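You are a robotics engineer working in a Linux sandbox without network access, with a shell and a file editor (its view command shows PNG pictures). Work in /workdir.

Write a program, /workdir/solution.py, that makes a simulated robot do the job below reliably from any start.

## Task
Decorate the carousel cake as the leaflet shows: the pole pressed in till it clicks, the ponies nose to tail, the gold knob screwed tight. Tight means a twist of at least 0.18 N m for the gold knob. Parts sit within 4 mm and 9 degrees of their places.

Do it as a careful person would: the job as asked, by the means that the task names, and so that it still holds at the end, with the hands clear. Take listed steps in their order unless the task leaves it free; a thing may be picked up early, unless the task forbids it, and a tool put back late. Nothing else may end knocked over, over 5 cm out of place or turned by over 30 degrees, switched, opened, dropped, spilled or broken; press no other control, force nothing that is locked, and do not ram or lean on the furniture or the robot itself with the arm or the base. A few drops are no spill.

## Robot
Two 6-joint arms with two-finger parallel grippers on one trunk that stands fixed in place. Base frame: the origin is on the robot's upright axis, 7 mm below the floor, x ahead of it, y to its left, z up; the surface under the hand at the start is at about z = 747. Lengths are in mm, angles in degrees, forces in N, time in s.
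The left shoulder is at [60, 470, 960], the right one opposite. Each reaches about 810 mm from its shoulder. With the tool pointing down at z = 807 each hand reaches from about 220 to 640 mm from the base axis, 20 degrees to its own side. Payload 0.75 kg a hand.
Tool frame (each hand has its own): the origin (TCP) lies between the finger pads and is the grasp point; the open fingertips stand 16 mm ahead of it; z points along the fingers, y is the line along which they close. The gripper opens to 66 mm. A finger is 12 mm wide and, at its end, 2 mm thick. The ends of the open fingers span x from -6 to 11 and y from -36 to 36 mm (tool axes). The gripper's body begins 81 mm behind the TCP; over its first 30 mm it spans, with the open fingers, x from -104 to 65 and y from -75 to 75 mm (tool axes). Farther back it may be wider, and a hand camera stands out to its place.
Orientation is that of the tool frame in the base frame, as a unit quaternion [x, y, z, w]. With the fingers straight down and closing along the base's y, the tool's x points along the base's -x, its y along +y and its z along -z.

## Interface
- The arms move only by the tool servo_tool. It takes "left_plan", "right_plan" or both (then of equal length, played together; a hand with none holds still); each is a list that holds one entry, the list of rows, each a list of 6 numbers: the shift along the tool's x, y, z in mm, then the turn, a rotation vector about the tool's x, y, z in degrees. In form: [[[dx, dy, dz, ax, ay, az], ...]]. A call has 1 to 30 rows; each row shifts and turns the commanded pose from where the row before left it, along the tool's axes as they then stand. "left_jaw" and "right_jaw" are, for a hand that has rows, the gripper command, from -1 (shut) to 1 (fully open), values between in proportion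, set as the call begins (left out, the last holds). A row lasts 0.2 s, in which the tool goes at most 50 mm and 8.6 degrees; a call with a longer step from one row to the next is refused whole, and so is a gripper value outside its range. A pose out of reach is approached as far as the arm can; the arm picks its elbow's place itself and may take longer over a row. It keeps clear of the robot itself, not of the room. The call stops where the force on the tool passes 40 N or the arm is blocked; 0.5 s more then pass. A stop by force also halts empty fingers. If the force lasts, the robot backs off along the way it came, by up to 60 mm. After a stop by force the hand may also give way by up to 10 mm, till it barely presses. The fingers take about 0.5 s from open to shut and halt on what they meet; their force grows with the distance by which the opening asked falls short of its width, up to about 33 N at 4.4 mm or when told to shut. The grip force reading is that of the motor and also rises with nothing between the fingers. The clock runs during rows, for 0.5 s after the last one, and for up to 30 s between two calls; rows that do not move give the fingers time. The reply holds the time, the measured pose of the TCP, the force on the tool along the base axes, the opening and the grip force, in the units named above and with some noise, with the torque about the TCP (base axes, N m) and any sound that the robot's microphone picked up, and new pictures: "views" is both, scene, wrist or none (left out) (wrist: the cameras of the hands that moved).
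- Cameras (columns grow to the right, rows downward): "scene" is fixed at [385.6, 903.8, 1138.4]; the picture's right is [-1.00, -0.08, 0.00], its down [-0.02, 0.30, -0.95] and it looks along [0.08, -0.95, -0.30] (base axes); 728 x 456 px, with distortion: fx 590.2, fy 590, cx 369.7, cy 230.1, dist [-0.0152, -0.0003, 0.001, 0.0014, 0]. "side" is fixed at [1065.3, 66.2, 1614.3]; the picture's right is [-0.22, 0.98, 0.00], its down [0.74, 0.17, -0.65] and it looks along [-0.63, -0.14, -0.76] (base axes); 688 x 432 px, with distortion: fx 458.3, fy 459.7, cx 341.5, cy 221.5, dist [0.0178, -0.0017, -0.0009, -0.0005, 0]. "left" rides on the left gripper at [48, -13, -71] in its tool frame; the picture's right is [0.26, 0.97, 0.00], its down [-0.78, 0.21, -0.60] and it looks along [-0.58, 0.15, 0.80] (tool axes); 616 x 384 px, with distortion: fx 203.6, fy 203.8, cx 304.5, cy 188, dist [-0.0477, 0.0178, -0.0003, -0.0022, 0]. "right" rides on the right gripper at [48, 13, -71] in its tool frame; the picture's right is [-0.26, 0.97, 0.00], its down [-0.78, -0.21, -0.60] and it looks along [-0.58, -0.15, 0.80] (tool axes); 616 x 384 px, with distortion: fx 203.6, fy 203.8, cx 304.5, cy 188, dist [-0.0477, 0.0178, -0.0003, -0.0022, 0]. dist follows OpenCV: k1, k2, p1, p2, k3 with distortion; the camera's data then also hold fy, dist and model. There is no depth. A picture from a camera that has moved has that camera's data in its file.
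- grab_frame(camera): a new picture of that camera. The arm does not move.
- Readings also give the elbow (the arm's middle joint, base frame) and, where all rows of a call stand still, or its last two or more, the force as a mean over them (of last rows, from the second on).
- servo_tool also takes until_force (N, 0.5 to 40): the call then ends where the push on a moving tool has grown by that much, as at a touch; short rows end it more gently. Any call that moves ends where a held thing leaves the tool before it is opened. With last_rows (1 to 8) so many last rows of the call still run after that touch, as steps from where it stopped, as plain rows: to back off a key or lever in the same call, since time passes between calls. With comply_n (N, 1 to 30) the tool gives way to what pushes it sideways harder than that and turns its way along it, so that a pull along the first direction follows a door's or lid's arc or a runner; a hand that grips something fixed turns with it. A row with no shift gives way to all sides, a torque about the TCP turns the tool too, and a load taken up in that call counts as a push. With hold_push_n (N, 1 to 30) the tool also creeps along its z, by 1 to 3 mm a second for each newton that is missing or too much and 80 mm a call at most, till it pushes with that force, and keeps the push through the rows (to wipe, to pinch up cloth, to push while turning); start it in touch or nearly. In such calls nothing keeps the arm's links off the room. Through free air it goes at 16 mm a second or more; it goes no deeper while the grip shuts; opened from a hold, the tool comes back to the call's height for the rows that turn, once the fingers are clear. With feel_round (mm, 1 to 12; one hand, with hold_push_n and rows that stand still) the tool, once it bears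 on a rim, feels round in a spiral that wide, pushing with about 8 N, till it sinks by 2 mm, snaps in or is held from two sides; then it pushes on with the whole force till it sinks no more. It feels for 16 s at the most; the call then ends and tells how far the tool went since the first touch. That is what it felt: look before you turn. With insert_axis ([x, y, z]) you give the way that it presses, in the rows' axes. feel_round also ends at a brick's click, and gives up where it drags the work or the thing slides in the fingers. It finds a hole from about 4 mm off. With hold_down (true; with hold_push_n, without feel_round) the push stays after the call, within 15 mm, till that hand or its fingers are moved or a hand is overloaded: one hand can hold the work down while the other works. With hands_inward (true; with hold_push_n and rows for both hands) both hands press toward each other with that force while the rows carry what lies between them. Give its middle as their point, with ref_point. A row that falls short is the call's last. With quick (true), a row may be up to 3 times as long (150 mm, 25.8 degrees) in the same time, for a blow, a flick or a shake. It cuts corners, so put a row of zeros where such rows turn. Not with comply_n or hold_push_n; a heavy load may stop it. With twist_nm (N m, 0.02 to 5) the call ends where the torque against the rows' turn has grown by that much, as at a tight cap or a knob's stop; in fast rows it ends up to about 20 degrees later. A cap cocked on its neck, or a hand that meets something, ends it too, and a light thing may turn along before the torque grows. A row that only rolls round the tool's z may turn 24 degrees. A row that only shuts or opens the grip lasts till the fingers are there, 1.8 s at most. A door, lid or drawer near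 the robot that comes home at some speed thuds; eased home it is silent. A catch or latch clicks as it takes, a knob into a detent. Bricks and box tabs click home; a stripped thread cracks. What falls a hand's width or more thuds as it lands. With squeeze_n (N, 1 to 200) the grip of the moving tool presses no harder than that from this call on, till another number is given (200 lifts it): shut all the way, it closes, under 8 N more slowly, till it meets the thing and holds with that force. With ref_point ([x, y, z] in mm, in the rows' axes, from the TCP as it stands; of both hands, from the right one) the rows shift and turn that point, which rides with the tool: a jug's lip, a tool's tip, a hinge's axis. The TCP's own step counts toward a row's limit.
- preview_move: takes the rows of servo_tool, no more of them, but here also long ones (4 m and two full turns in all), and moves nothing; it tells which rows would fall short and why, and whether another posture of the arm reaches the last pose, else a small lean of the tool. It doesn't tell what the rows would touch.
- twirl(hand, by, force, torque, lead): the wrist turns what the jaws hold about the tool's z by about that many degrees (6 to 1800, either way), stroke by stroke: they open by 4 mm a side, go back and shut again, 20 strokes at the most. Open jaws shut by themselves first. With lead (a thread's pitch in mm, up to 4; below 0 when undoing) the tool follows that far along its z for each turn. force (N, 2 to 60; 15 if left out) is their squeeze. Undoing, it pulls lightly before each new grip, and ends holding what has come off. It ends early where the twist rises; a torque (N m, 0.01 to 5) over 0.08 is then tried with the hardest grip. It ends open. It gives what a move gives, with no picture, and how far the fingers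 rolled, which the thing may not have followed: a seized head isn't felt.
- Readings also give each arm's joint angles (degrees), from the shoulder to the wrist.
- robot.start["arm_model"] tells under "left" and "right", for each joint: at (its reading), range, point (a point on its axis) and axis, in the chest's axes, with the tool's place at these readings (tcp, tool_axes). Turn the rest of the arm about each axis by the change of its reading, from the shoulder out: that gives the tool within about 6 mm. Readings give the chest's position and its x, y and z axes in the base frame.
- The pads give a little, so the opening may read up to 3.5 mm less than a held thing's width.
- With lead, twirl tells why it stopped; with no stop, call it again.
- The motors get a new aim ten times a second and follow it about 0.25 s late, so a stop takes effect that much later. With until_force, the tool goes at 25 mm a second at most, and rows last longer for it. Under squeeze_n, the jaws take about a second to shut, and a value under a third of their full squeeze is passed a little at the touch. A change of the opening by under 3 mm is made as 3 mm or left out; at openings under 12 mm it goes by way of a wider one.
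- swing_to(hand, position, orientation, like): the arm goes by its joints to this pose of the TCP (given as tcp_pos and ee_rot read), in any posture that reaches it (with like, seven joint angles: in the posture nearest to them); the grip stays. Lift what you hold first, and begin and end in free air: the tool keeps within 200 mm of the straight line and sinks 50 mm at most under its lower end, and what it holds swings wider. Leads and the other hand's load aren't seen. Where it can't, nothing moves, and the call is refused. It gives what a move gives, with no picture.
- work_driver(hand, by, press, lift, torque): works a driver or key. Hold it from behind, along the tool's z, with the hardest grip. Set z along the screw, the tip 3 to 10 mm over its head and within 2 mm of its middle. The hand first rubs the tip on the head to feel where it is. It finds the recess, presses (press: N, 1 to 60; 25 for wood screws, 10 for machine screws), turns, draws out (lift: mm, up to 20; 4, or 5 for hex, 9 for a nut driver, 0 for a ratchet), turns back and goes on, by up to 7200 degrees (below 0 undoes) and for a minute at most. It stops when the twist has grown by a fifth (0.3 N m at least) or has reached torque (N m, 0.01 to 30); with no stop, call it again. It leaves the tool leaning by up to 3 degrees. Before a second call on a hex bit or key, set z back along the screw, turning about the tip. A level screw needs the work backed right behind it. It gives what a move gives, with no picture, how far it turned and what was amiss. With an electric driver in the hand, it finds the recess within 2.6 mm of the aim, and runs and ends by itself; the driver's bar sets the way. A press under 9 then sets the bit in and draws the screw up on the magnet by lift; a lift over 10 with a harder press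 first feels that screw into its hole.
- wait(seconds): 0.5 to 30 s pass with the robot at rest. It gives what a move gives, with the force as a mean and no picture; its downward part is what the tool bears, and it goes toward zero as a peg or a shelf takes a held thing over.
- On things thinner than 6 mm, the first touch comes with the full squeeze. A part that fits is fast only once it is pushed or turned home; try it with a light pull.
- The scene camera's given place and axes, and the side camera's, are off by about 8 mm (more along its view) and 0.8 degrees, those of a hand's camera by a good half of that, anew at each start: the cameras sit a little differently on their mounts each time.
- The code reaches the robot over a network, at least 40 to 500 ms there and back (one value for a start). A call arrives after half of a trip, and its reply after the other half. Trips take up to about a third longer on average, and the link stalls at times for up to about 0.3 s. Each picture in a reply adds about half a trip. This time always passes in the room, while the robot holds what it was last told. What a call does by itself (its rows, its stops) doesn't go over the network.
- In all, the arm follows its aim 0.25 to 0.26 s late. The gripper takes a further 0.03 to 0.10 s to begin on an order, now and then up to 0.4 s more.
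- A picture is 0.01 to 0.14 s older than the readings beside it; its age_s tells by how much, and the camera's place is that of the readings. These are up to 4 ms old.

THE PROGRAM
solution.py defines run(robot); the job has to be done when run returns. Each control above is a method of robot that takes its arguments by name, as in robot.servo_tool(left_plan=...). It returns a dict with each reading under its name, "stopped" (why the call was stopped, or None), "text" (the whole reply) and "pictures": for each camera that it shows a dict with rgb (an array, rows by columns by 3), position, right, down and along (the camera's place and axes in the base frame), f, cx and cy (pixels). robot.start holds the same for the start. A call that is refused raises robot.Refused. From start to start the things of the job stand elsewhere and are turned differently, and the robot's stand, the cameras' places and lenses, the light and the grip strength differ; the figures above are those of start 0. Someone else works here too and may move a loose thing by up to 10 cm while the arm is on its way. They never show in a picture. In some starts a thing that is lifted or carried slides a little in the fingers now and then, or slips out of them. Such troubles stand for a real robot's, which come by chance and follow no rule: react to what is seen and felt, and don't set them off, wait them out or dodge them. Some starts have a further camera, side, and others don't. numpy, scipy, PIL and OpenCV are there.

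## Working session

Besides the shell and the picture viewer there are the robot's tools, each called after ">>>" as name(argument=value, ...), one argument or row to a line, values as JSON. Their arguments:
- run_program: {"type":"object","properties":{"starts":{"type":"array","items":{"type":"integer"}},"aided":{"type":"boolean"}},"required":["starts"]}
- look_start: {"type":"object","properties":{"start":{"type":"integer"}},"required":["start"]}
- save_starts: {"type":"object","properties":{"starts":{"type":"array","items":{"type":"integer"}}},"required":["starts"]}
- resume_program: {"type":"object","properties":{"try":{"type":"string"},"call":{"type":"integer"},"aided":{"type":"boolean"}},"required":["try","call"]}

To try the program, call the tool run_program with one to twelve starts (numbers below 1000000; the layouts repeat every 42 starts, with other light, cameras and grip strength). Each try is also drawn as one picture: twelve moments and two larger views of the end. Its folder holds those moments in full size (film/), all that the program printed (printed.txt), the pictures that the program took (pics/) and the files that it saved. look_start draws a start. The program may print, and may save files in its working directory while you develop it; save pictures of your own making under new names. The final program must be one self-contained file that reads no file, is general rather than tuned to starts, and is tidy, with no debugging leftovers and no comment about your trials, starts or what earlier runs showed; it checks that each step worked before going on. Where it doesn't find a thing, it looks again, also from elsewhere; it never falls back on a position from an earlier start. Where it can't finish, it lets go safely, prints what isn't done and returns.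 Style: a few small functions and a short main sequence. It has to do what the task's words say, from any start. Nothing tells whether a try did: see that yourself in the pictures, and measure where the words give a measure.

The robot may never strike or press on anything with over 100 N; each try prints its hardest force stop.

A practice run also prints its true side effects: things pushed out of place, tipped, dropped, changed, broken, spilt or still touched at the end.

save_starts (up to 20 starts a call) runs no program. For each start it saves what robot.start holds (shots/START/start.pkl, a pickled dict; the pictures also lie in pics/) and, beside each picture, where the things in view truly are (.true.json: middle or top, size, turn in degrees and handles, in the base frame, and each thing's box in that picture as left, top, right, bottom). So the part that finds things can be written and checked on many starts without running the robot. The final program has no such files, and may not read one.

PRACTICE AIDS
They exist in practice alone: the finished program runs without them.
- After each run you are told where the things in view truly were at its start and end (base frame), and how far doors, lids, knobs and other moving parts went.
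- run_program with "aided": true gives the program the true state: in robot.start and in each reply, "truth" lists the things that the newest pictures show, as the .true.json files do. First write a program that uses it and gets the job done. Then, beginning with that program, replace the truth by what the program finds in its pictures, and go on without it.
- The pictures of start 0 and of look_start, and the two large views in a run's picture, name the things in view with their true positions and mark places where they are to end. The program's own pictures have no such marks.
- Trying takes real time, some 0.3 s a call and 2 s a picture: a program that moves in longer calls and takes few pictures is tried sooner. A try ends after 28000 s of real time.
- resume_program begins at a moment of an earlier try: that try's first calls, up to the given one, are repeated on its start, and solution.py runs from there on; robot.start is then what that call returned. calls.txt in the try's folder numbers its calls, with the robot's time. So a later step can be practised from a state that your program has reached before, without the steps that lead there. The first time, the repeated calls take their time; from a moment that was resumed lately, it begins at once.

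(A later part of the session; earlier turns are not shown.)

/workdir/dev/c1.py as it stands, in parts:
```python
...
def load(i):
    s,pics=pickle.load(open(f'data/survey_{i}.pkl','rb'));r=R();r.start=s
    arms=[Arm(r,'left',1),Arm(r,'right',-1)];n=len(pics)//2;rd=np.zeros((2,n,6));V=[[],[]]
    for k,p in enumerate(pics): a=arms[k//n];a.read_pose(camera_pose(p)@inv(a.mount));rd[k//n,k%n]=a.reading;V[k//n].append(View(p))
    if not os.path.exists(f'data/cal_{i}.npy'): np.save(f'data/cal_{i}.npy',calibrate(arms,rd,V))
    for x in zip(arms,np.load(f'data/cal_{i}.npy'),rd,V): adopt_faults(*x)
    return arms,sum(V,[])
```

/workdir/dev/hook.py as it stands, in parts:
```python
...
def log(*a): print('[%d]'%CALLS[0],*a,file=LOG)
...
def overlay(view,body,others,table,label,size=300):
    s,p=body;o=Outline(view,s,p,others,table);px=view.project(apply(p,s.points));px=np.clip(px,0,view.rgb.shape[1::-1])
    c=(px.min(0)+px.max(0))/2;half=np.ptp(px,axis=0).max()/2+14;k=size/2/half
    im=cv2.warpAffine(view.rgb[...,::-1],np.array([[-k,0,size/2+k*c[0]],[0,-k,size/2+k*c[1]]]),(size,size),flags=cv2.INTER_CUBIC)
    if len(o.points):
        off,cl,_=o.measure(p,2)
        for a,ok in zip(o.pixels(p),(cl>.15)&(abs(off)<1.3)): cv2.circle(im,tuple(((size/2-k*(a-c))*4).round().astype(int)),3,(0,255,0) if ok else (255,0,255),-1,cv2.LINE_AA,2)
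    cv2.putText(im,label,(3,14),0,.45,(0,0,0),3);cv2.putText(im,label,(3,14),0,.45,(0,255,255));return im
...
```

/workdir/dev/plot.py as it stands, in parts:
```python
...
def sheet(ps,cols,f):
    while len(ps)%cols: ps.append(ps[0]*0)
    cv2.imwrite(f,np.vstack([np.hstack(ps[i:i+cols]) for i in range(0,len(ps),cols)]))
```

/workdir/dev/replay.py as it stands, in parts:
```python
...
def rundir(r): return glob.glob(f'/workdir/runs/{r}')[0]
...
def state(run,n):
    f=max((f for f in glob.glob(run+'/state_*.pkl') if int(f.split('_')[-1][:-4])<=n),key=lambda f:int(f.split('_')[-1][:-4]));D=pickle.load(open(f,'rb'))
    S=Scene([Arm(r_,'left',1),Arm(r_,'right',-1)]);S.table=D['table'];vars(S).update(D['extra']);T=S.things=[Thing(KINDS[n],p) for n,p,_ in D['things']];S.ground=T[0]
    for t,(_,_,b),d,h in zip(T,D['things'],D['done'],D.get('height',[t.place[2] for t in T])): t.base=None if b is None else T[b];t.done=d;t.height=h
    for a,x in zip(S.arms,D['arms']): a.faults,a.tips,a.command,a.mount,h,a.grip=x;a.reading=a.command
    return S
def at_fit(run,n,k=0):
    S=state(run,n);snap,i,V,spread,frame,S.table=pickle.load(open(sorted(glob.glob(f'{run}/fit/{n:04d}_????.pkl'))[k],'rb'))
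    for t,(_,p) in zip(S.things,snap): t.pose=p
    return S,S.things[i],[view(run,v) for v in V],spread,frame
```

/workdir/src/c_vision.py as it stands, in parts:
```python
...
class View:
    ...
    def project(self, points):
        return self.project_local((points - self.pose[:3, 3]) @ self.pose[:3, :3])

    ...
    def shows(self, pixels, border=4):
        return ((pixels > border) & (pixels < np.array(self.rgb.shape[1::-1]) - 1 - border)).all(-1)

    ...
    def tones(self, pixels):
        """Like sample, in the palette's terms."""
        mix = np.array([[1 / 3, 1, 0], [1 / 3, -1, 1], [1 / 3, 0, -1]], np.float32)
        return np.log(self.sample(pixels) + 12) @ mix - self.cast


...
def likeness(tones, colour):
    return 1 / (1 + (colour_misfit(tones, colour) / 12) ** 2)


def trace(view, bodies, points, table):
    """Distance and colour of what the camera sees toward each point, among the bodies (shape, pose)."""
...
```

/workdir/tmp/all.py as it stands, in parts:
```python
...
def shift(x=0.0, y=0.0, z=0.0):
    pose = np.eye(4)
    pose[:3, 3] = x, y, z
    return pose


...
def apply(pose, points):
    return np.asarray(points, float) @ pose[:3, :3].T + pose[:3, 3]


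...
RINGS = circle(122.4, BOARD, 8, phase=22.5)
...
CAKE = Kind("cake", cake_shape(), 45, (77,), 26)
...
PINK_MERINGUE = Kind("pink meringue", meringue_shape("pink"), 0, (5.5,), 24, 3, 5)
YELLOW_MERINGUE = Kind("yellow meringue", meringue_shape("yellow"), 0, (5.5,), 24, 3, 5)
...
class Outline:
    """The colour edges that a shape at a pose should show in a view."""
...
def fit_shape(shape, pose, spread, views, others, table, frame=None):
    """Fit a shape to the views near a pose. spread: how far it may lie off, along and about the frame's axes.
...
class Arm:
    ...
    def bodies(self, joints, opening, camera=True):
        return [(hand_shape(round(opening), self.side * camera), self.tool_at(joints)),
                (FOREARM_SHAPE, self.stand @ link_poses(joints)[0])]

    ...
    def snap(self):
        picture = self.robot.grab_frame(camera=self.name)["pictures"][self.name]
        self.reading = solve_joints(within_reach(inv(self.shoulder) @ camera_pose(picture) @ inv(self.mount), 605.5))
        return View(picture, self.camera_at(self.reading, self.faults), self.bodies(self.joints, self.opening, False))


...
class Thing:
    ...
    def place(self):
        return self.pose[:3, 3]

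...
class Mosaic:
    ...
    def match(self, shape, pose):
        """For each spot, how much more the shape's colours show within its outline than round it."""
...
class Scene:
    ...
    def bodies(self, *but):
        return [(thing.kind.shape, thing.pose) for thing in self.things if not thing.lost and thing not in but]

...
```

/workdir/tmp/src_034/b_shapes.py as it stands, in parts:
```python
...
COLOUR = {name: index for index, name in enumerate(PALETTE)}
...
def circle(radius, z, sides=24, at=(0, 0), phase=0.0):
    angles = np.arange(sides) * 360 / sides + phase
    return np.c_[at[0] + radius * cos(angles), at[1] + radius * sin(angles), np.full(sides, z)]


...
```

```bash
cd /workdir && cat > tmp/z.py <<'E'
import sys;sys.path.insert(0,'.')
from dev.replay import *
for r,n,xy in(('048_start59',358,(405,-209)),('045_start47',579,(423,25))):
    run=rundir(r)
    for k in range(len(glob.glob(f'{run}/fit/{n:04d}_????.pkl'))):
        snap,i,*_=pickle.load(open(sorted(glob.glob(f'{run}/fit/{n:04d}_????.pkl'))[k],'rb'))
        if norm(snap[i][1][:2,3]-xy)<5: break
    S,t,V,spread,frame=at_fit(run,n,k);print(t.kind.name,spread,[len(Outline(v,t.kind.shape,t.pose,S.bodies(t),S.table).points) for v in V],fit_shape(t.kind.shape,t.pose,np.array(spread),V,S.bodies(t),S.table)[1])
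    print([(o.kind.name,o.place.round()) for o in S.things if norm(o.place-t.place)<60])
    P=globals().setdefault('P',[]);W=sorted(V,key=lambda v:-len(Outline(v,t.kind.shape,t.pose,S.bodies(t),S.table).points))
    P+=[overlay(v,(t.kind.shape,t.pose),S.bodies(t),S.table,r,200) for v in W[:3]]
sheet(P,6,'tmp/a.png')
E
python tmp/z.py; grep -hE "FOUND (pink|yellow) meringue" runs/04[578]*/log.txt | sed -E 's/^\[[0-9]+\] FOUND (\w+) meringue \[ *([0-9.]+) *([0-9.]*).*/\1 \2 \3/' | awk '$3!="" && $3<0.62{print $1,substr($3,1,3)}' | sort | uniq -c | tr '\n' ';'
```

```text
pink meringue [1.5, 1.5, 0.7, 1.2, 1.2, np.float64(0.0)] [0, 0, 0, 1, 0, 0, 0, 0, 0, 0, 2, 4, 2, 3, 3, 0, 0, 0, 0, 1] 0.0
[('pink meringue', array([ 405., -209.,  750.]))]
pink meringue [1.5, 1.5, 0.7, 1.2, 1.2, np.float64(0.0)] [1, 0, 2, 2, 1, 0, 0, 2, 0, 5, 5, 4, 4, 0, 0, 0, 0, 0, 0, 1] 0.0
[('pink meringue', array([424.,  26., 742.]))]
      1 pink 0.3;
```

View /workdir/tmp/a.png

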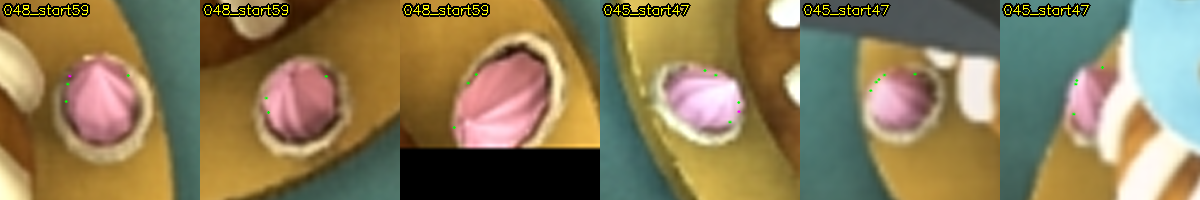

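```bash
cd /workdir && sed -n '/^def likeness/,/^$/p; /^def trace/,/^$/p; /def tones/,/^$/p' src/c_vision.py; grep -n -A7 "^PALETTE\|^COLOUR" src/b_shapes.py src/c_vision.py | cut -d- -f3- | head -14; cat > tmp/occ.py <<'E'
import sys,re;sys.path.insert(0,'.')
from dev.replay import *
R=[]
for run in sorted(glob.glob('runs/04[2578]*')):
    for l in open(run+'/log.txt'):
        m=re.match(r'\[(\d+)\]\s+locate cake (\d\d) ',l)
        if not m: continue
        n=int(m[1]);_,_,V,_,_=at_fit(run,n);S=state(run,n)
        for k in range(8):
            pose=S[CAKE].pose@shift(*RINGS[k]);kind=(PINK_MERINGUE,YELLOW_MERINGUE)[k%2];col=COLOUR[kind.name.split()[0]]
            t=[t for t in S.things if t.kind is kind and t.base is S[CAKE] and norm(t.place-pose[:3,3])<10]
            B=S.bodies(*t)+[(kind.shape,pose)];pts=apply(pose,circle(4,10,5));T=[]
            for v in V:
                px=v.project(pts);ok=v.shows(px)&(trace(v,B,pts,S.table)[1]==col)&(trace(v,B[:-1],pts,S.table)[1]!=col)
                T+=list(v.tones(px[None])[0][ok])
            R.append((run[5:],n,k,bool(t),np.array(T)))
pickle.dump(R,open('tmp/occ.pkl','wb'))
E
time python tmp/occ.py; cat > tmp/occ2.py <<'E'
import sys,re;sys.path.insert(0,'.')
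from dev.replay import *
R=pickle.load(open('tmp/occ.pkl','rb'));print('n pts',np.percentile([len(r[4]) for r in R],[0,2,50]))
for c,name in enumerate(('pink','yellow')):
    for full in(1,0):
        X=[r for r in R if r[2]%2==c and r[3]==full and len(r[4])]
        for f in(lambda T:likeness(T,COLOUR[name]).mean(),lambda T:(likeness(T,COLOUR[name])>likeness(T,COLOUR['board'])).mean()):
            s=np.sort([f(r[4]) for r in X]);print(name,full,len(s),s[:4],np.median(s).round(2),s[-3:])
        print('   tone',np.percentile([np.median(r[4],0) for r in X],[0,50,100],axis=0).T.round(2).tolist())
E
python tmp/occ2.py
```

```text
    def tones(self, pixels):
        """Like sample, in the palette's terms."""
        mix = np.array([[1 / 3, 1, 0], [1 / 3, -1, 1], [1 / 3, 0, -1]], np.float32)
        return np.log(self.sample(pixels) + 12) @ mix - self.cast

def likeness(tones, colour):
    return 1 / (1 + (colour_misfit(tones, colour) / 12) ** 2)

def trace(view, bodies, points, table):
    """Distance and colour of what the camera sees toward each point, among the bodies (shape, pose)."""
    origin = view.pose[:3, 3]
    rays = unit(points - origin)
    distance = (table - origin[2]) / np.minimum(rays[:, 2], -1e-6)
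    behind = norm((origin + rays * distance[:, None] - points)[:, :2], axis=1)
    colour = np.where(behind < 120, COLOUR["table"], COLOUR["unknown"])
    distance += 20
    for shape, pose in bodies + view.blockers:
        reach, tint = shape.cast((origin - pose[:3, 3]) @ pose[:3, :3], rays @ pose[:3, :3])
        colour, distance = np.where(reach < distance, tint, colour), np.minimum(reach, distance)
    return distance, colour

src/b_shapes.py:6:PALETTE = {
    "unknown": (4.6, 0.0, 0.0, 9, 9, 9),
    "table": (4.72, -0.36, 0.02, 0.40, 0.10, 0.07),
    "hand": (4.0, 0.0, 0.04, 0.45, 0.08, 0.10),
    "finger": (4.0, 0.0, 0.04, 0.45, 0.08, 0.10),
    "hole": (4.0, 0.1, 0.1, 0.60, 0.30, 0.30),
    "white": (5.4, 0.0, 0.03, 0.30, 0.06, 0.07),
    "grey": (4.95, 0.02, 0.06, 0.50, 0.06, 0.08),

src/b_shapes.py:27:COLOUR = {name: index for index, name in enumerate(PALETTE)}
src/b_shapes.py:28:COLOUR_MEAN, COLOUR_SPREAD = np.hsplit(np.array(list(PALETTE.values()), np.float32), 2)


def circle(radius, z, sides=24, at=(0, 0), phase=0.0):
n pts [ 8. 10. 35.]
pink 1 178 [0.02 0.04 0.65 0.65] 0.9 [0.99 0.99 0.99]
pink 1 178 [0.   0.   0.98 1.  ] 1.0 [1. 1. 1.]
   tone [[4.4, 4.88, 5.45], [0.19, 0.42, 0.47], [-0.16, -0.08, 0.6]]
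pink 0 138 [0.01 0.01 0.01 0.01] 0.03 [0.07 0.07 0.07]
pink 0 138 [0. 0. 0. 0.] 0.0 [0.12 0.13 0.15]
   tone [[4.37, 4.71, 5.05], [0.13, 0.2, 0.27], [0.37, 0.6, 0.77]]
yellow 1 175 [0.79 0.81 0.82 0.83] 0.97 [1. 1. 1.]
yellow 1 175 [0.89 0.91 0.91 0.93] 1.0 [1. 1. 1.]
   tone [[4.33, 4.77, 5.26], [0.03, 0.14, 0.2], [0.72, 1.18, 1.28]]
yellow 0 141 [0.66 0.67 0.67 0.68] 0.75 [0.88 0.88 0.88]
yellow 0 141 [0. 0. 0. 0.] 0.33 [0.7  0.74 0.76]
   tone [[4.41, 4.65, 4.95], [0.12, 0.21, 0.26], [0.37, 0.59, 0.76]]
real	0m39.824s
user	0m37.029s
sys	0m0.608s
```

```bash
cd /workdir && wc -l src/* && cat src/f_scene*
```

```text
  132 src/a_geometry.py
  114 src/b_shapes.py
  129 src/b_shapes2.py
  184 src/c_vision.py
  144 src/d_arm.py
   93 src/e_calibrate.py
  231 src/f_scene.py
  101 src/g_plan.py
   60 src/h_route.py
  215 src/i_handle.py
  228 src/j_job.py
 1631 total


# ---------------------------------------------------------------- finding the things

GRID = 4.0
CLEARLY_SEEN, FAINTLY_SEEN = 0.58, 0.3
REDNESS = np.array([0, 1, -1])
WORK_AREA = (170, -820), (960, 680)


@dataclass(eq=False)
class Thing:
    kind: Kind
    pose: np.ndarray
    base: "Thing" = None    # what it stands in or on
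    height: float = 0.0     # at which its foot rests there
    lost: bool = False
    done: bool = False

    @property
    def place(self):
        return self.pose[:3, 3]

    def is_at(self, pose):
        """Whether it stands there, however it is turned. A thing that goes in deep is centred by its place."""
        error = inv(pose) @ self.pose
        return norm(error[:3, 3]) < (7 if self.kind.depth > 5 else 3.5) and tilt_of(error) < 12

    def turn_to(self, pose):
        """The least turn after which it looks as it would at that pose."""
        return wrap(yaw_of(inv(self.pose) @ pose), self.kind.period or 1)

    def pose_like(self, pose):
        """Of the poses at which it looks as it does now, the one nearest to that pose."""
        return self.pose @ turn("z", yaw_of(inv(self.pose) @ pose) - self.turn_to(pose))


class Mosaic:
    """The views laid together from above: how much each spot at a height over the table has a colour."""

    def __init__(self, views, known, table, low, high):
        self.masks, self.layers = {view: view.uncovered(known) for view in views}, {}
        self.grid = np.dstack(np.meshgrid(*map(np.arange, low, high, (GRID, GRID)), table, indexing="ij"))

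    def layer(self, height, colour):
        if (height, colour) not in self.layers:
            total, count = 0.0, 0.7
            for view, mask in self.masks.items():
                pixels = view.project(self.grid + height * UP).astype(np.float32)
                tones = view.tones(pixels)
                weight = cv2.remap(mask, pixels, None, cv2.INTER_NEAREST) * (1 - likeness(tones, COLOUR["hand"]))
                total, count = total + weight * likeness(tones, colour) ** 2, count + weight
            self.layers[height, colour] = total / count
        return self.layers[height, colour]

    def match(self, shape, pose):
        """For each spot, how much more the shape's colours show within its outline than round it."""
        points, colours = shape.top_view(pose, GRID)
        met, rise = np.isfinite(points[..., 2]), 8 * (1 + shape.radius // 100)
        distance, nearest = ndimage.distance_transform_edt(~met, return_indices=True)
        heights, colours = np.round(points[..., 2][tuple(nearest)] / rise) * rise, colours[tuple(nearest)]
        marks, halo = met & (colours != COLOUR["unknown"]), ~met & (distance < 3.5)
        kernel = (marks / marks.sum() - halo / halo.sum()).astype(np.float32)
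        return sum(cv2.filter2D(self.layer(height, colour), -1, kernel * (heights == height) * (colours == colour))
                   for height, colour in set(zip(heights[marks], colours[marks])))

    def candidates(self, shape, postures, count):
        """The likeliest poses of the shape."""
        scores = np.array([self.match(shape, pose) for pose in postures])
        best = scores.max(0)
        for _ in range(count):
            i, j = np.unravel_index(best.argmax(), best.shape)
            yield shift(*self.grid[i, j]) @ postures[scores[:, i, j].argmax()]
            best[norm(self.grid - self.grid[i, j], axis=-1) < 20] = 0

    def table_spots(self):
        """Points on the table top, well inside its edges."""
        patches = ndimage.label(ndimage.binary_opening(self.layer(0, COLOUR["table"]) > 0.4, iterations=2))[0]
        cells = np.argwhere(patches.T == np.bincount(patches[patches > 0]).argmax())
        top = cv2.fillConvexPoly(np.zeros(patches.shape, np.uint8), cv2.convexHull(cells.astype(np.int32)), 1)
        return self.grid[::3, ::3][ndimage.binary_erosion(top, iterations=8)[::3, ::3]]


def postures(kind):
    """The ways in which a thing may stand on the table, and those in which it may lie there."""
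    standing = [] if kind in HOLES else [np.eye(4)]
    lying = [turn("x", roll) @ shift(z=-kind.shape.middle[2]) for roll in (90, -90)[:1 + bool(kind.period)]]
    lying = [shift(z=kind.shape.size[1] / 2) @ pose for pose in lying if kind.grips and not kind.wide]
    step = min(30, 900 / kind.shape.radius) + 3
    return ([turn("z", yaw) @ pose for pose in standing for yaw in np.arange(0, kind.period or 1, step)],
            [turn("z", yaw) @ pose for pose in lying for yaw in np.arange(0, 360, step / 2)])


class Scene:
    """Where the arms, the table and the things on it are."""

    def __init__(self, arms):
        self.arms, self.ground, self.table, self.spots = arms, Thing(PLINTH, np.eye(4)), 742.0, None
        self.things = [self.ground] + [Thing(kind, np.eye(4), lost=True) for kind in KIT]

    def __getitem__(self, kind):
        return next(thing for thing in self.things if thing.kind is kind)

    def on(self, base):
        return [thing for thing in self.things if thing.base is base]

    def bodies(self, *but):
        return [(thing.kind.shape, thing.pose) for thing in self.things if not thing.lost and thing not in but]

    def other(self, arm):
        return self.arms[arm is self.arms[0]]

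    def cloud(self, *but):
        return np.concatenate([apply(pose, shape.cloud) for shape, pose in self.bodies(*but)])

    def look(self, arm):
        view, other = arm.snap(), self.other(arm)
        view.blockers += other.bodies(other.joints, other.opening)
        if arm.held:
            self.move(arm.held, arm.tool @ arm.grip)
        return view

    def locate(self, thing, views, spread, frame=None):
        """Correct a thing's pose from the views, if need be by a wider search. False if they do not show it."""
        start, others, needed = thing.pose, self.bodies(thing), FAINTLY_SEEN
        for spin, scale in [(spin, 1) for spin in (0, *thing.kind.spins)] + [(0, 2.5)]:
            if scale == 1 or needed < CLEARLY_SEEN + 0.1:
                pose, seen = fit_shape(thing.kind.shape, start @ turn("z", spin), np.multiply(spread, scale), views,
                                       others, self.table, frame)
                if seen > needed:
                    self.move(thing, pose)
                    needed = seen + 0.1
        return needed > FAINTLY_SEEN

    def move(self, thing, pose):
        """Give a thing a new pose; what stands on it goes along."""
        for other in self.on(thing):
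            self.move(other, pose @ inv(thing.pose) @ other.pose)
        thing.pose = pose

    def put(self, thing, base, seat):
        """Note that a thing is at this pose in the frame of its base."""
        self.move(thing, base.pose @ seat)
        thing.base, thing.height, thing.lost = base, base.height + seat[2, 3], False

    def vacant(self, thing, pose):
        middle = apply(pose, thing.kind.shape.middle)
        return all(norm(apply(other, shape.middle) - middle) > 12 for shape, other in self.bodies(thing))

    def best_fit(self, thing, poses, spread, views):
        """The best of the fits that begin at these poses; None unless the views bear it out."""
        fits = [fit_shape(thing.kind.shape, pose, spread, views, self.bodies(thing), self.table)
                for pose in poses if self.vacant(thing, pose)]
        fits = [(pose, seen) for pose, seen in fits
                if seen > CLEARLY_SEEN and self.vacant(thing, pose) and right_tint(thing.kind, pose, views)]
        return max(fits, key=lambda fit: fit[1])[0] if fits else None

    def try_poses(self, thing, base, poses, spread, views):
        pose = self.best_fit(thing, poses, spread, views) if thing.lost else None
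        if pose is not None:
            self.put(thing, base, inv(base.pose) @ pose)


def right_tint(kind, pose, views):
    """False for a pony at whose pose the views show sugar of the other colour."""
    if kind not in PONIES:
        return True
    points = apply(pose, [[(-11, 0, 41), (8, 0, 38), (11, 0, 49), (15, 0, 55)]])
    tones = np.concatenate([view.tones(view.project(points))[view.shows(view.project(points))] for view in views])
    pink = np.average(tones @ REDNESS, weights=likeness(tones, COLOUR["sugar"]) ** 2) > 0.12
    return pink == (kind is PINK_PONY)


def search_holes(scene, thing, views):
    spread = [1.5, 1.5, 1, 2.5, 2.5, 20 * bool(thing.kind.period)]
    for kind, holes in HOLES[thing.kind].items():
        for hole in holes:
            poses = [scene[kind].pose @ upright(hole, yaw + 30) for yaw in np.arange(0, thing.kind.period or 1, 60)]
            scene.try_poses(thing, scene[kind], poses, spread, views)


def search_table(scene, thing, views):
    kind, mosaic = thing.kind, Mosaic(views, scene.bodies(), scene.table, *WORK_AREA)
    spreads = [5, 5, 8 if kind is CAKE else 1.5, 0, 0, 5 * bool(kind.period)], [5, 5, 1.5, 3, 3, 5]
    for poses, spread in zip(postures(kind), spreads):
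        if thing.lost and poses:
            scene.try_poses(thing, scene.ground, mosaic.candidates(kind.shape, poses, 6), spread, views)


def search_cake(scene, views):
    """Find the cake, keeping its rings' numbers, and take the table's height from it."""
    cake, before = scene[CAKE], scene[CAKE].pose
    search_table(scene, cake, views)
    if not cake.lost:
        scene.move(cake, cake.pose_like(before))
        scene.table = cake.place[2]
        scene.spots = Mosaic(views, [], scene.table, *WORK_AREA).table_spots()


def search(scene, views):
    """Look in the views for the things that are lost. Gives those that still are."""
    if scene[CAKE].lost:
        search_cake(scene, views)
    for thing in scene.things:
        if thing.lost and thing.kind in HOLES:
            search_holes(scene, thing, views)
        if thing.lost and thing.kind is not CAKE:
            search_table(scene, thing, views)
    return [thing for thing in scene.things if thing.lost]


def saddle_misfit(scene, pose, views):
    """With the deck at this pose, how badly the red saddles of the ponies set on it agree with the views."""
    scene.move(scene[DECK], pose)
    bodies = scene.bodies(*[pony for pony in scene.on(scene[DECK]) if not pony.done])
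    region, misfit = np.mgrid[-9:9:3, -9:10:3, 39:50:5].reshape(3, -1).T, 0
    points = np.array([apply(pose @ seat, region) for seat in PONY_SEATS])
    for view in views:
        pixels, colours = view.project(points), trace(view, bodies, points.reshape(-1, 3), scene.table)[1]
        seen, expected = (np.sqrt((red & view.shows(pixels)).sum(1) + 1) for red in
                          (view.tones(pixels) @ REDNESS > 0.4, colours.reshape(6, -1) == COLOUR["red"]))
        misfit += (np.where(seen < expected, 1, 0.08) * (seen - expected) ** 2).sum()   # other things are red too
    return misfit


def follow_deck(scene, views):
    """See by the ponies on it whether the deck has spun on by whole sockets."""
    start = scene[DECK].pose
    spin = min(range(-180, 180, 60),
               key=lambda angle: saddle_misfit(scene, start @ turn("z", angle), views) + np.sqrt(abs(angle) / 2))
    scene.move(scene[DECK], start @ turn("z", spin))
```

```bash
cd /workdir && cat src/i_* src/j_*
```

```text
# ---------------------------------------------------------------- handling

STILL = np.zeros(6)
BACKED_OFF = shift(z=-40)


def park(scene, arm):
    if abs(arm.joints - HOME).max() > 5:
        travel(scene, arm, HOME)


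def check(scene, thing, views, stray=1.5):
    """See a thing, and correct its pose."""
    lies = tilt_of(thing.pose) > 20
    level = thing.base is scene.ground and not lies
    scene.move(thing, shift(z=thing.height - thing.place[2]) @ thing.pose)
    if level:
        scene.move(thing, upright(thing.place, yaw_of(thing.pose)))
    lean, spin = 1.2 * (not level), atan2(2 * stray, max(thing.kind.shape.size[:2])) * bool(thing.kind.period or lies)
    if not scene.locate(thing, views, [stray, stray, 0.7, lean, lean, max(spin, 4 * bool(thing.kind.spins))]):
        raise Trouble(f"the {thing.kind.name} is not where it should be")


def reach_for(scene, arm, thing, grip):
    """Bring the open fingers round a thing, looking at it on the way."""
    park(scene, scene.other(arm))
    travel(scene, arm, arm.solve_nearest(thing.pose @ grip @ BACKED_OFF), thing.kind.width + SPARE + 2)
    check(scene, thing, [scene.look(arm)], 2)
    arm.settle(arm.tool_at(arm.solve_nearest(thing.pose @ grip @ shift(z=-20))), 2.5, PAD)
    arm.settle(thing.pose @ grip, 1, PAD)


def gripped(arm, thing):
    return -4 < arm.opening - thing.kind.width < 2


def grasp(arm, thing):
    arm.send([STILL], squeeze_n=thing.kind.squeeze, **arm.jaw(0))
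    if not gripped(arm, thing):
        raise Trouble(f"the fingers missed the {thing.kind.name}")
    arm.held, arm.grip = thing, inv(arm.tool) @ thing.pose


def release(arm, thing):
    """Open the fingers and draw them back from the thing."""
    arm.held = None
    arm.follow([arm.joints] * 2, **arm.jaw(max(arm.opening, thing.kind.width + SPARE)))
    arm.glide(arm.tool @ BACKED_OFF, 8)


def swivel(arm, pose, angle, step=4, **options):
    """Turn the held thing from a pose about its own axis."""
    angles = np.linspace(0, angle, int(abs(angle) / step) + 2)[1:]
    arm.follow([arm.solve_nearest(tool) for tool in pose @ turn("z", angles) @ inv(arm.grip)], **options)


def look_ahead(scene, arm, base, mouth, grip):
    """See from two sides where the base is, before a wide thing in the hand hides it."""
    views = []
    for angle in (-40 * arm.side, 0):
        travel(scene, arm, arm.solve_nearest(mouth @ upright(20 * UP, angle) @ grip, 595), 66)
        views.append(scene.look(arm))
    check(scene, base, views)


def aim(scene, arm, base):
    """See where the base is, and how the held thing lies in the fingers. False if that does not show."""
    thing, views = arm.held, [scene.look(arm)]
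    if not gripped(arm, thing):
        raise Trouble(f"the {thing.kind.name} has left the fingers")
    pads = upright(apply(arm.tool, PAD), yaw_of(arm.tool @ turn("z", 90)))
    seen = scene.locate(thing, views, [1.5, 1, 0.7, 1.5, 1.5, 3 * bool(thing.kind.period)], pads)
    arm.grip = inv(arm.tool) @ thing.pose
    if base is not scene.ground and not thing.kind.wide:
        check(scene, base, views)
    return seen


def lower(arm, goal, pushes):
    """Lower the held thing to a pose, pushing a little harder at each try. Gives how far it stays above."""
    for push in pushes:
        arm.glide(goal @ inv(arm.grip), 3, push=push)
        gap = (inv(goal) @ arm.tool @ arm.grip)[2, 3]
        if gap < 1:
            break
    return gap


def set_down(scene, arm, base, seat, back=False):
    """Carry the held thing over its seat on the base and lower it there. Back where it stood it may go unseen."""
    thing = arm.held
    depth = 0 if base is scene.ground else thing.kind.depth
    pushes, nearer = (0.5, 1.5, 2.5) + (4, 5.5) * (depth > 5), 0

    def above(height):
        pose = shift(*nearer * unit(arm.tool[:2, 0])) @ base.pose @ seat   # one camera judges distance poorly
        return shift(z=height) @ pose if base is scene.ground else pose @ shift(z=height)

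    def hover(height, tolerance):
        goal = above(depth + height) @ inv(arm.grip)
        if norm((goal - arm.tool)[:2, 3]) > 30:
            raise Trouble(f"the place for the {thing.kind.name} has moved")
        arm.settle(goal, tolerance, arm.grip[:3, 3])

    lift, thing.base = 35 + thing.kind.depth * (thing.base is scene[POLE]), None
    arm.glide(shift(z=lift) @ arm.tool, 8)
    travel(scene, arm, arm.solve_nearest(above(depth + 20) @ inv(arm.grip)))
    for nearer in [0] if base.kind is DECK and not back else [0, 0, 2, -2]:   # a miss may set the deck spinning
        hover(12, 3)
        with suppress(*[Trouble] * back):
            aim(scene, arm, base)
        hover(4, 0.9)
        if lower(arm, above(max(depth - 9, 0)), pushes) < 2.5:
            break
        arm.glide(shift(z=15) @ arm.tool, 1.5)
    else:
        raise Trouble(f"the {thing.kind.name} does not go into its place")
    scene.put(thing, base, seat)
    for height in np.arange(0, depth - 9, 20)[::-1]:
        lower(arm, above(height), pushes)


def straighten(scene, arm, base, seat):
    """Turn the held thing, which should stand at its seat on the base, till it faces as the seat does."""
    thing = arm.held
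    for _ in range(3):
        seen = aim(scene, arm, base) or thing.kind not in PONIES
        if not (seen and thing.is_at(base.pose @ seat)) and not thing.kind.wide:
            thing.base = None
            raise Trouble(f"the {thing.kind.name} stands beside its place")
        angle = yaw_of(inv(thing.pose) @ base.pose @ seat)
        if abs(angle) > 1:
            swivel(arm, arm.tool @ arm.grip, angle)
        if abs(angle) < 10:
            break
    scene.put(thing, base, seat)


def look_round(scene):
    """Look over the table till everything that is not built in is seen again, where it was or elsewhere."""
    for aside in (0, 50, -50):
        views = []
        for arm in scene.arms:
            park(scene, scene.other(arm))
            for joints in lookouts(arm, aside, 70 * (scene[POLE].base is scene[CAKE])):
                travel(scene, arm, joints, 66)
                views.append(scene.look(arm))
        for thing in scene.things[1:]:
            if not thing.lost:
                try:
                    check(scene, thing, views)
                    if thing.kind is DECK and scene.on(thing):
                        follow_deck(scene, views)
                except Trouble:
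                    thing.lost = thing.base is scene.ground or not scene.on(thing) and not thing.done
        lost = search(scene, views)
        if not lost:
            return
    raise Trouble(f"the {lost[0].kind.name} is nowhere to be seen")


@contextmanager
def looking_again(scene):
    """After any trouble within, say what it was and look over the table."""
    try:
        yield
    except Trouble as trouble:
        print(f"Looking again: {trouble}.")
        look_round(scene)


def move(scene, arm, thing, grip, base, pose, fasten):
    """Take a thing and set it at a pose on the base. If that fails, put it back and draw the hand clear."""
    origin, seat = (thing.base, inv(thing.base.pose) @ thing.pose), inv(base.pose) @ pose
    stays = thing.is_at(pose)
    park(scene, scene.other(arm))
    if thing.kind.wide and base is not scene.ground and not stays:
        look_ahead(scene, arm, base, pose @ shift(z=thing.kind.depth), grip)
    try:
        reach_for(scene, arm, thing, grip)
        grasp(arm, thing)
        if not stays:
            set_down(scene, arm, base, seat)
        if stays or thing.kind.period == 360:
            straighten(scene, arm, base, seat)
        if fasten:
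            fasten(arm)
    except Trouble:
        if thing.base is None and gripped(arm, thing):
            set_down(scene, arm, *origin, back=True)
        raise
    finally:
        if thing.base is None:
            scene.put(thing, base, seat)
        release(arm, thing)
    views = [scene.look(arm)]
    if base.kind in (CAKE, DECK):
        with suppress(Trouble):
            check(scene, base, views)
    check(scene, thing, views)


def bring(scene, thing, base, seat, relays=(), fasten=None):
    """Move a thing, in as many moves as it takes, till it is seen at its seat on the base."""
    for attempt in range(10):
        arm, grip, holder, pose = next_move(scene, thing, base, base.pose @ seat, relays)
        with looking_again(scene):
            move(scene, arm, thing, grip, holder, pose, holder is base and fasten)
        slack = 2.5 + attempt if thing.kind in PONIES else 5 + attempt
        thing.done = thing.is_at(base.pose @ seat) and abs(thing.turn_to(base.pose @ seat)) < slack
        if thing.done:
            return
    raise Trouble(f"the {thing.kind.name} is not in its place")


# ---------------------------------------------------------------- the job

PITCH, TIGHT, SHORT_STROKE = 1.5, 0.22, 24


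def spans(scene, points):
    """The level distances of the points from the two shoulders."""
    return np.array([norm((points - arm.stand[:3, 3])[..., :2], axis=-1) for arm in scene.arms])


def best_way(scene, cost):
    """The way from the cake to the free place where the cost is least."""
    cake = scene[CAKE]
    ways = np.mgrid[-170:171:5, -80:81:5, 0:1].reshape(3, -1).T
    ways = ways[abs(ways[:, 1]) <= 0.6 * abs(ways[:, 0])]
    others = KDTree(scene.cloud(cake, *scene.on(cake))[:, :2])
    room = np.min([others.query((cake.place + share * ways)[:, :2])[0] for share in (0.25, 0.5, 0.75, 1)], axis=0) - 142
    return ways[np.argmin(cost(cake.place + ways) + 20 * np.maximum(14 - room, 0) + 0.05 * norm(ways, axis=1))]


def slide_cake(scene, way):
    """Slide the cake, its socket caged between the open fingers."""
    cake = scene[CAKE]
    start = upright(cake.place, atan2(way[1], way[0]))
    costs = np.array([own_costs(CAKE, arm) + place_costs(scene, arm, cake, start, 25)
                      + place_costs(scene, arm, cake, shift(*way) @ start, 25) for arm in scene.arms])
    costs[..., AZIMUTHS % 180 != 90] = np.inf
    number, *index = np.unravel_index(costs.argmin(), costs.shape)
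    arm, grip = scene.arms[number], inv(cake.pose) @ start @ grips_on(CAKE)[tuple(index)]
    try:
        reach_for(scene, arm, cake, grip)
        for part in [*np.linspace(0 * way, way + 6 * unit(way), int(norm(way) / 20) + 2)[1:], way]:
            arm.glide(shift(*part) @ cake.pose @ grip, 5)
        scene.move(cake, shift(*way) @ cake.pose)
    finally:
        release(arm, cake)
    arm.glide(shift(z=100) @ arm.tool)
    if not scene.locate(cake, [scene.look(arm)], [4, 4, 0.5, 0, 0, 3]):
        raise Trouble("the cake did not slide")


def place_cake(scene, cost):
    """Slide the cake to where the cost is least."""
    look_round(scene)
    for _ in range(3):
        way = best_way(scene, cost)
        with looking_again(scene):
            if norm(way) >= 10:
                slide_cake(scene, way)
            return
    raise Trouble("the cake does not slide")


def set_meringues(scene):
    cake = scene[CAKE]
    home = cake.place

    def fill(rings, relays=()):
        for ring in rings:
            loose = [thing for thing in scene.things
                     if thing.kind is (PINK_MERINGUE, YELLOW_MERINGUE)[ring % 2] and not thing.done]
            meringue = min(loose, key=lambda thing: norm(thing.place - home + [200, 0, 0]))
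            bring(scene, meringue, cake, shift(*RINGS[ring]), [shift(*RINGS[relay]) for relay in relays])

    fill((4, 5))
    place_cake(scene, lambda places: sum(np.maximum(spans(scene, places + RINGS[ring]).min(0), 570) for ring in (0, 7)))
    fill((0, 7, 1, 6), relays=(2, 3))
    place_cake(scene, lambda places: spans(scene, places).max(0) + 100 * np.maximum(norm(places - home, axis=1) - 34, 0))
    fill((2, 3))


def press_home(arm):
    """Press the held pole down, harder and harder, till it clicks."""
    start = arm.tool
    for push in range(6, 40, 4):
        if "snap" not in arm.heard:
            arm.glide(shift(z=(arm.tool - start)[2, 3]) @ start, push=push)
    arm.follow([arm.joints], push=0.1)


def set_pole(scene):
    for _ in range(3):
        bring(scene, scene[POLE], scene[CAKE], shift(z=68), fasten=press_home)
        if any("snap" in arm.heard for arm in scene.arms):
            scene[POLE].pose = scene[CAKE].pose @ shift(z=68)
            return
    raise Trouble("the pole did not click")


def set_deck(scene):
    bring(scene, scene[DECK], scene[POLE], shift(z=34))
    scene[DECK].pose = scene[DECK].pose_like(scene[POLE].pose)


def set_barrel(scene):
    bring(scene, scene[BARREL], scene[POLE], shift(z=50))


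def set_ponies(scene):
    """Fill the sockets, the farthest from the rack first, so that ponies can change hands in the nearer ones."""
    deck = scene[DECK]
    order = list(np.argsort(-norm(apply(deck.pose, SOCKETS) - scene[RACK].place + [200, 0, 0], axis=1)))
    while order:
        socket = order.pop(0)
        loose = [thing for thing in scene.things if thing.kind is PONIES[socket % 2] and not thing.done]
        pony = min(loose, key=lambda thing: spans(scene, thing.place).min())
        bring(scene, pony, deck, PONY_SEATS[socket], [PONY_SEATS[relay] for relay in order[-3:]])


def set_canopy(scene):
    bring(scene, scene[CANOPY], scene[POLE], upright(122 * UP, 7.5))


def longest_stroke(scene, knob):
    """The arm, the grip and the angle of the longest clockwise turn that a hand can give the knob.

    Its elbow and its wrist stay well bent all the way.
    """
    costs = np.array([own_costs(KNOB, arm) + place_costs(scene, arm, knob, knob.pose, 10) for arm in scene.arms])
    bent = np.array([arm.solve(knob.pose @ grips_on(KNOB))[..., [2, 4]].min(-1) > 31 for arm in scene.arms])
    steps = np.cumprod([np.roll(bent & (costs < 3.5), step, -1) for step in range(len(AZIMUTHS))], axis=0).sum(0)
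    if steps.max() < 2:
        raise Trouble("no hand can turn the knob")
    number, *index = np.unravel_index(steps.argmax(), steps.shape)
    return scene.arms[number], grips_on(KNOB)[tuple(index)], (steps.max() - 1) * TURN_STEP


def canopy_turn(scene, arm):
    """How far the canopy has turned clockwise since it was last seen."""
    canopy, before = scene[CANOPY], scene[CANOPY].pose
    scene.locate(canopy, [scene.look(arm)], [1.5, 1.5, 0.5, 0.3, 0.3, 5])
    return (canopy.turn_to(before) + 10) % CANOPY.period - 10


def wind(scene, arm, grip, angle):
    """Wind the knob down by up to that angle. True once it is seated and drags the carousel along."""
    knob, seated = scene[KNOB], scene[CANOPY].height + 35.2
    reach_for(scene, arm, knob, grip)
    pose = knob.pose = upright(knob.place)
    grasp(arm, knob)
    dragged = canopy_turn(scene, arm)
    while angle > 5:
        part = min(angle, np.clip((knob.height - seated) / PITCH * 360, SHORT_STROKE, 55))
        swivel(arm, pose, -part, 2 if part <= SHORT_STROKE else 4, push=1.5, twist_nm=TIGHT)
        pose, angle = pose @ turn("z", -part), angle - part
        knob.height = max(knob.height - PITCH * part / 360, seated)
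        dragged += canopy_turn(scene, arm)
        if arm.reply["stopped"] or dragged > 2:
            return norm(knob.place - scene[CANOPY].place) < 38
    return False


def grasp_flats(arm, knob, grip):
    """Grip the knob where the fingers shut farthest: on two of its twelve flats, round which they cannot slip."""
    pose, angles = knob.pose, np.array([0, -10, -20])

    def width_at(angle):
        arm.follow([arm.joints] * 2, **arm.jaw(KNOB.width + SPARE))
        arm.glide(pose @ turn("z", angle) @ grip)
        arm.settle(pose @ turn("z", angle) @ grip, 1, PAD)
        grasp(arm, knob)
        return arm.opening

    widths = np.array([width_at(angle) for angle in angles])
    width_at(atan2(-widths @ sin(12 * angles), -widths @ cos(12 * angles)) / 12 % -30)


def twist(scene, arm, grip, angle):
    """Give the seated knob a brisk turn. True if it is tight: it stops the hand, or the pole slips round with it."""
    knob, grip = scene[KNOB], turn("z", (75 - angle) / 2) @ grip
    reach_for(scene, arm, knob, grip)
    pose = knob.pose = upright(knob.place)
    grasp_flats(arm, knob, grip)
    canopy_turn(scene, arm)
    swivel(arm, pose, -45, 5, push=1.5, twist_nm=2 * TIGHT)
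    return 17 < canopy_turn(scene, arm) % CANOPY.period < 43 or bool(arm.reply["stopped"])


def turn_knob(scene, stroke):
    """Give the knob one such stroke and let go. True if the stroke reached its aim."""
    knob = scene[KNOB]
    knob.pose = upright(knob.place)
    arm, grip, angle = longest_stroke(scene, knob)
    with looking_again(scene):
        try:
            return stroke(scene, arm, grip, angle)
        finally:
            release(arm, knob)
    return False


def screw_knob(scene):
    bring(scene, scene[KNOB], scene[CANOPY], shift(z=41))
    if not any(turn_knob(scene, wind) for _ in range(30)):
        raise Trouble("the knob does not go down")


def tighten_knob(scene):
    if not any(turn_knob(scene, twist) for _ in range(4)):
        print("The knob may not be tight.")


def set_flag(scene):
    scene[KNOB].pose = upright(scene[KNOB].place, yaw_of(scene[CAKE].pose))
    bring(scene, scene[FLAG], scene[KNOB], upright(13.5 * UP, -90))


def find_parts(scene):
    if search(scene, survey(scene.arms)):
        look_round(scene)


def run(robot):
    scene = Scene([Arm(robot, "left", 1), Arm(robot, "right", -1)])
    steps = [find_parts, set_meringues, set_pole, set_deck, set_barrel, set_ponies, set_canopy, screw_knob,
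             tighten_knob, set_flag]
    try:
        while steps:
            steps[0](scene)
            steps.pop(0)
        print("The cake is decorated.")
    except (Trouble, robot.Refused) as trouble:
        print(f"Stopped: {trouble}. Not done:", ", ".join(step.__name__.replace("_", " ") for step in steps))
    for arm in scene.arms:
        with suppress(Trouble, robot.Refused):
            park(scene, arm)
```

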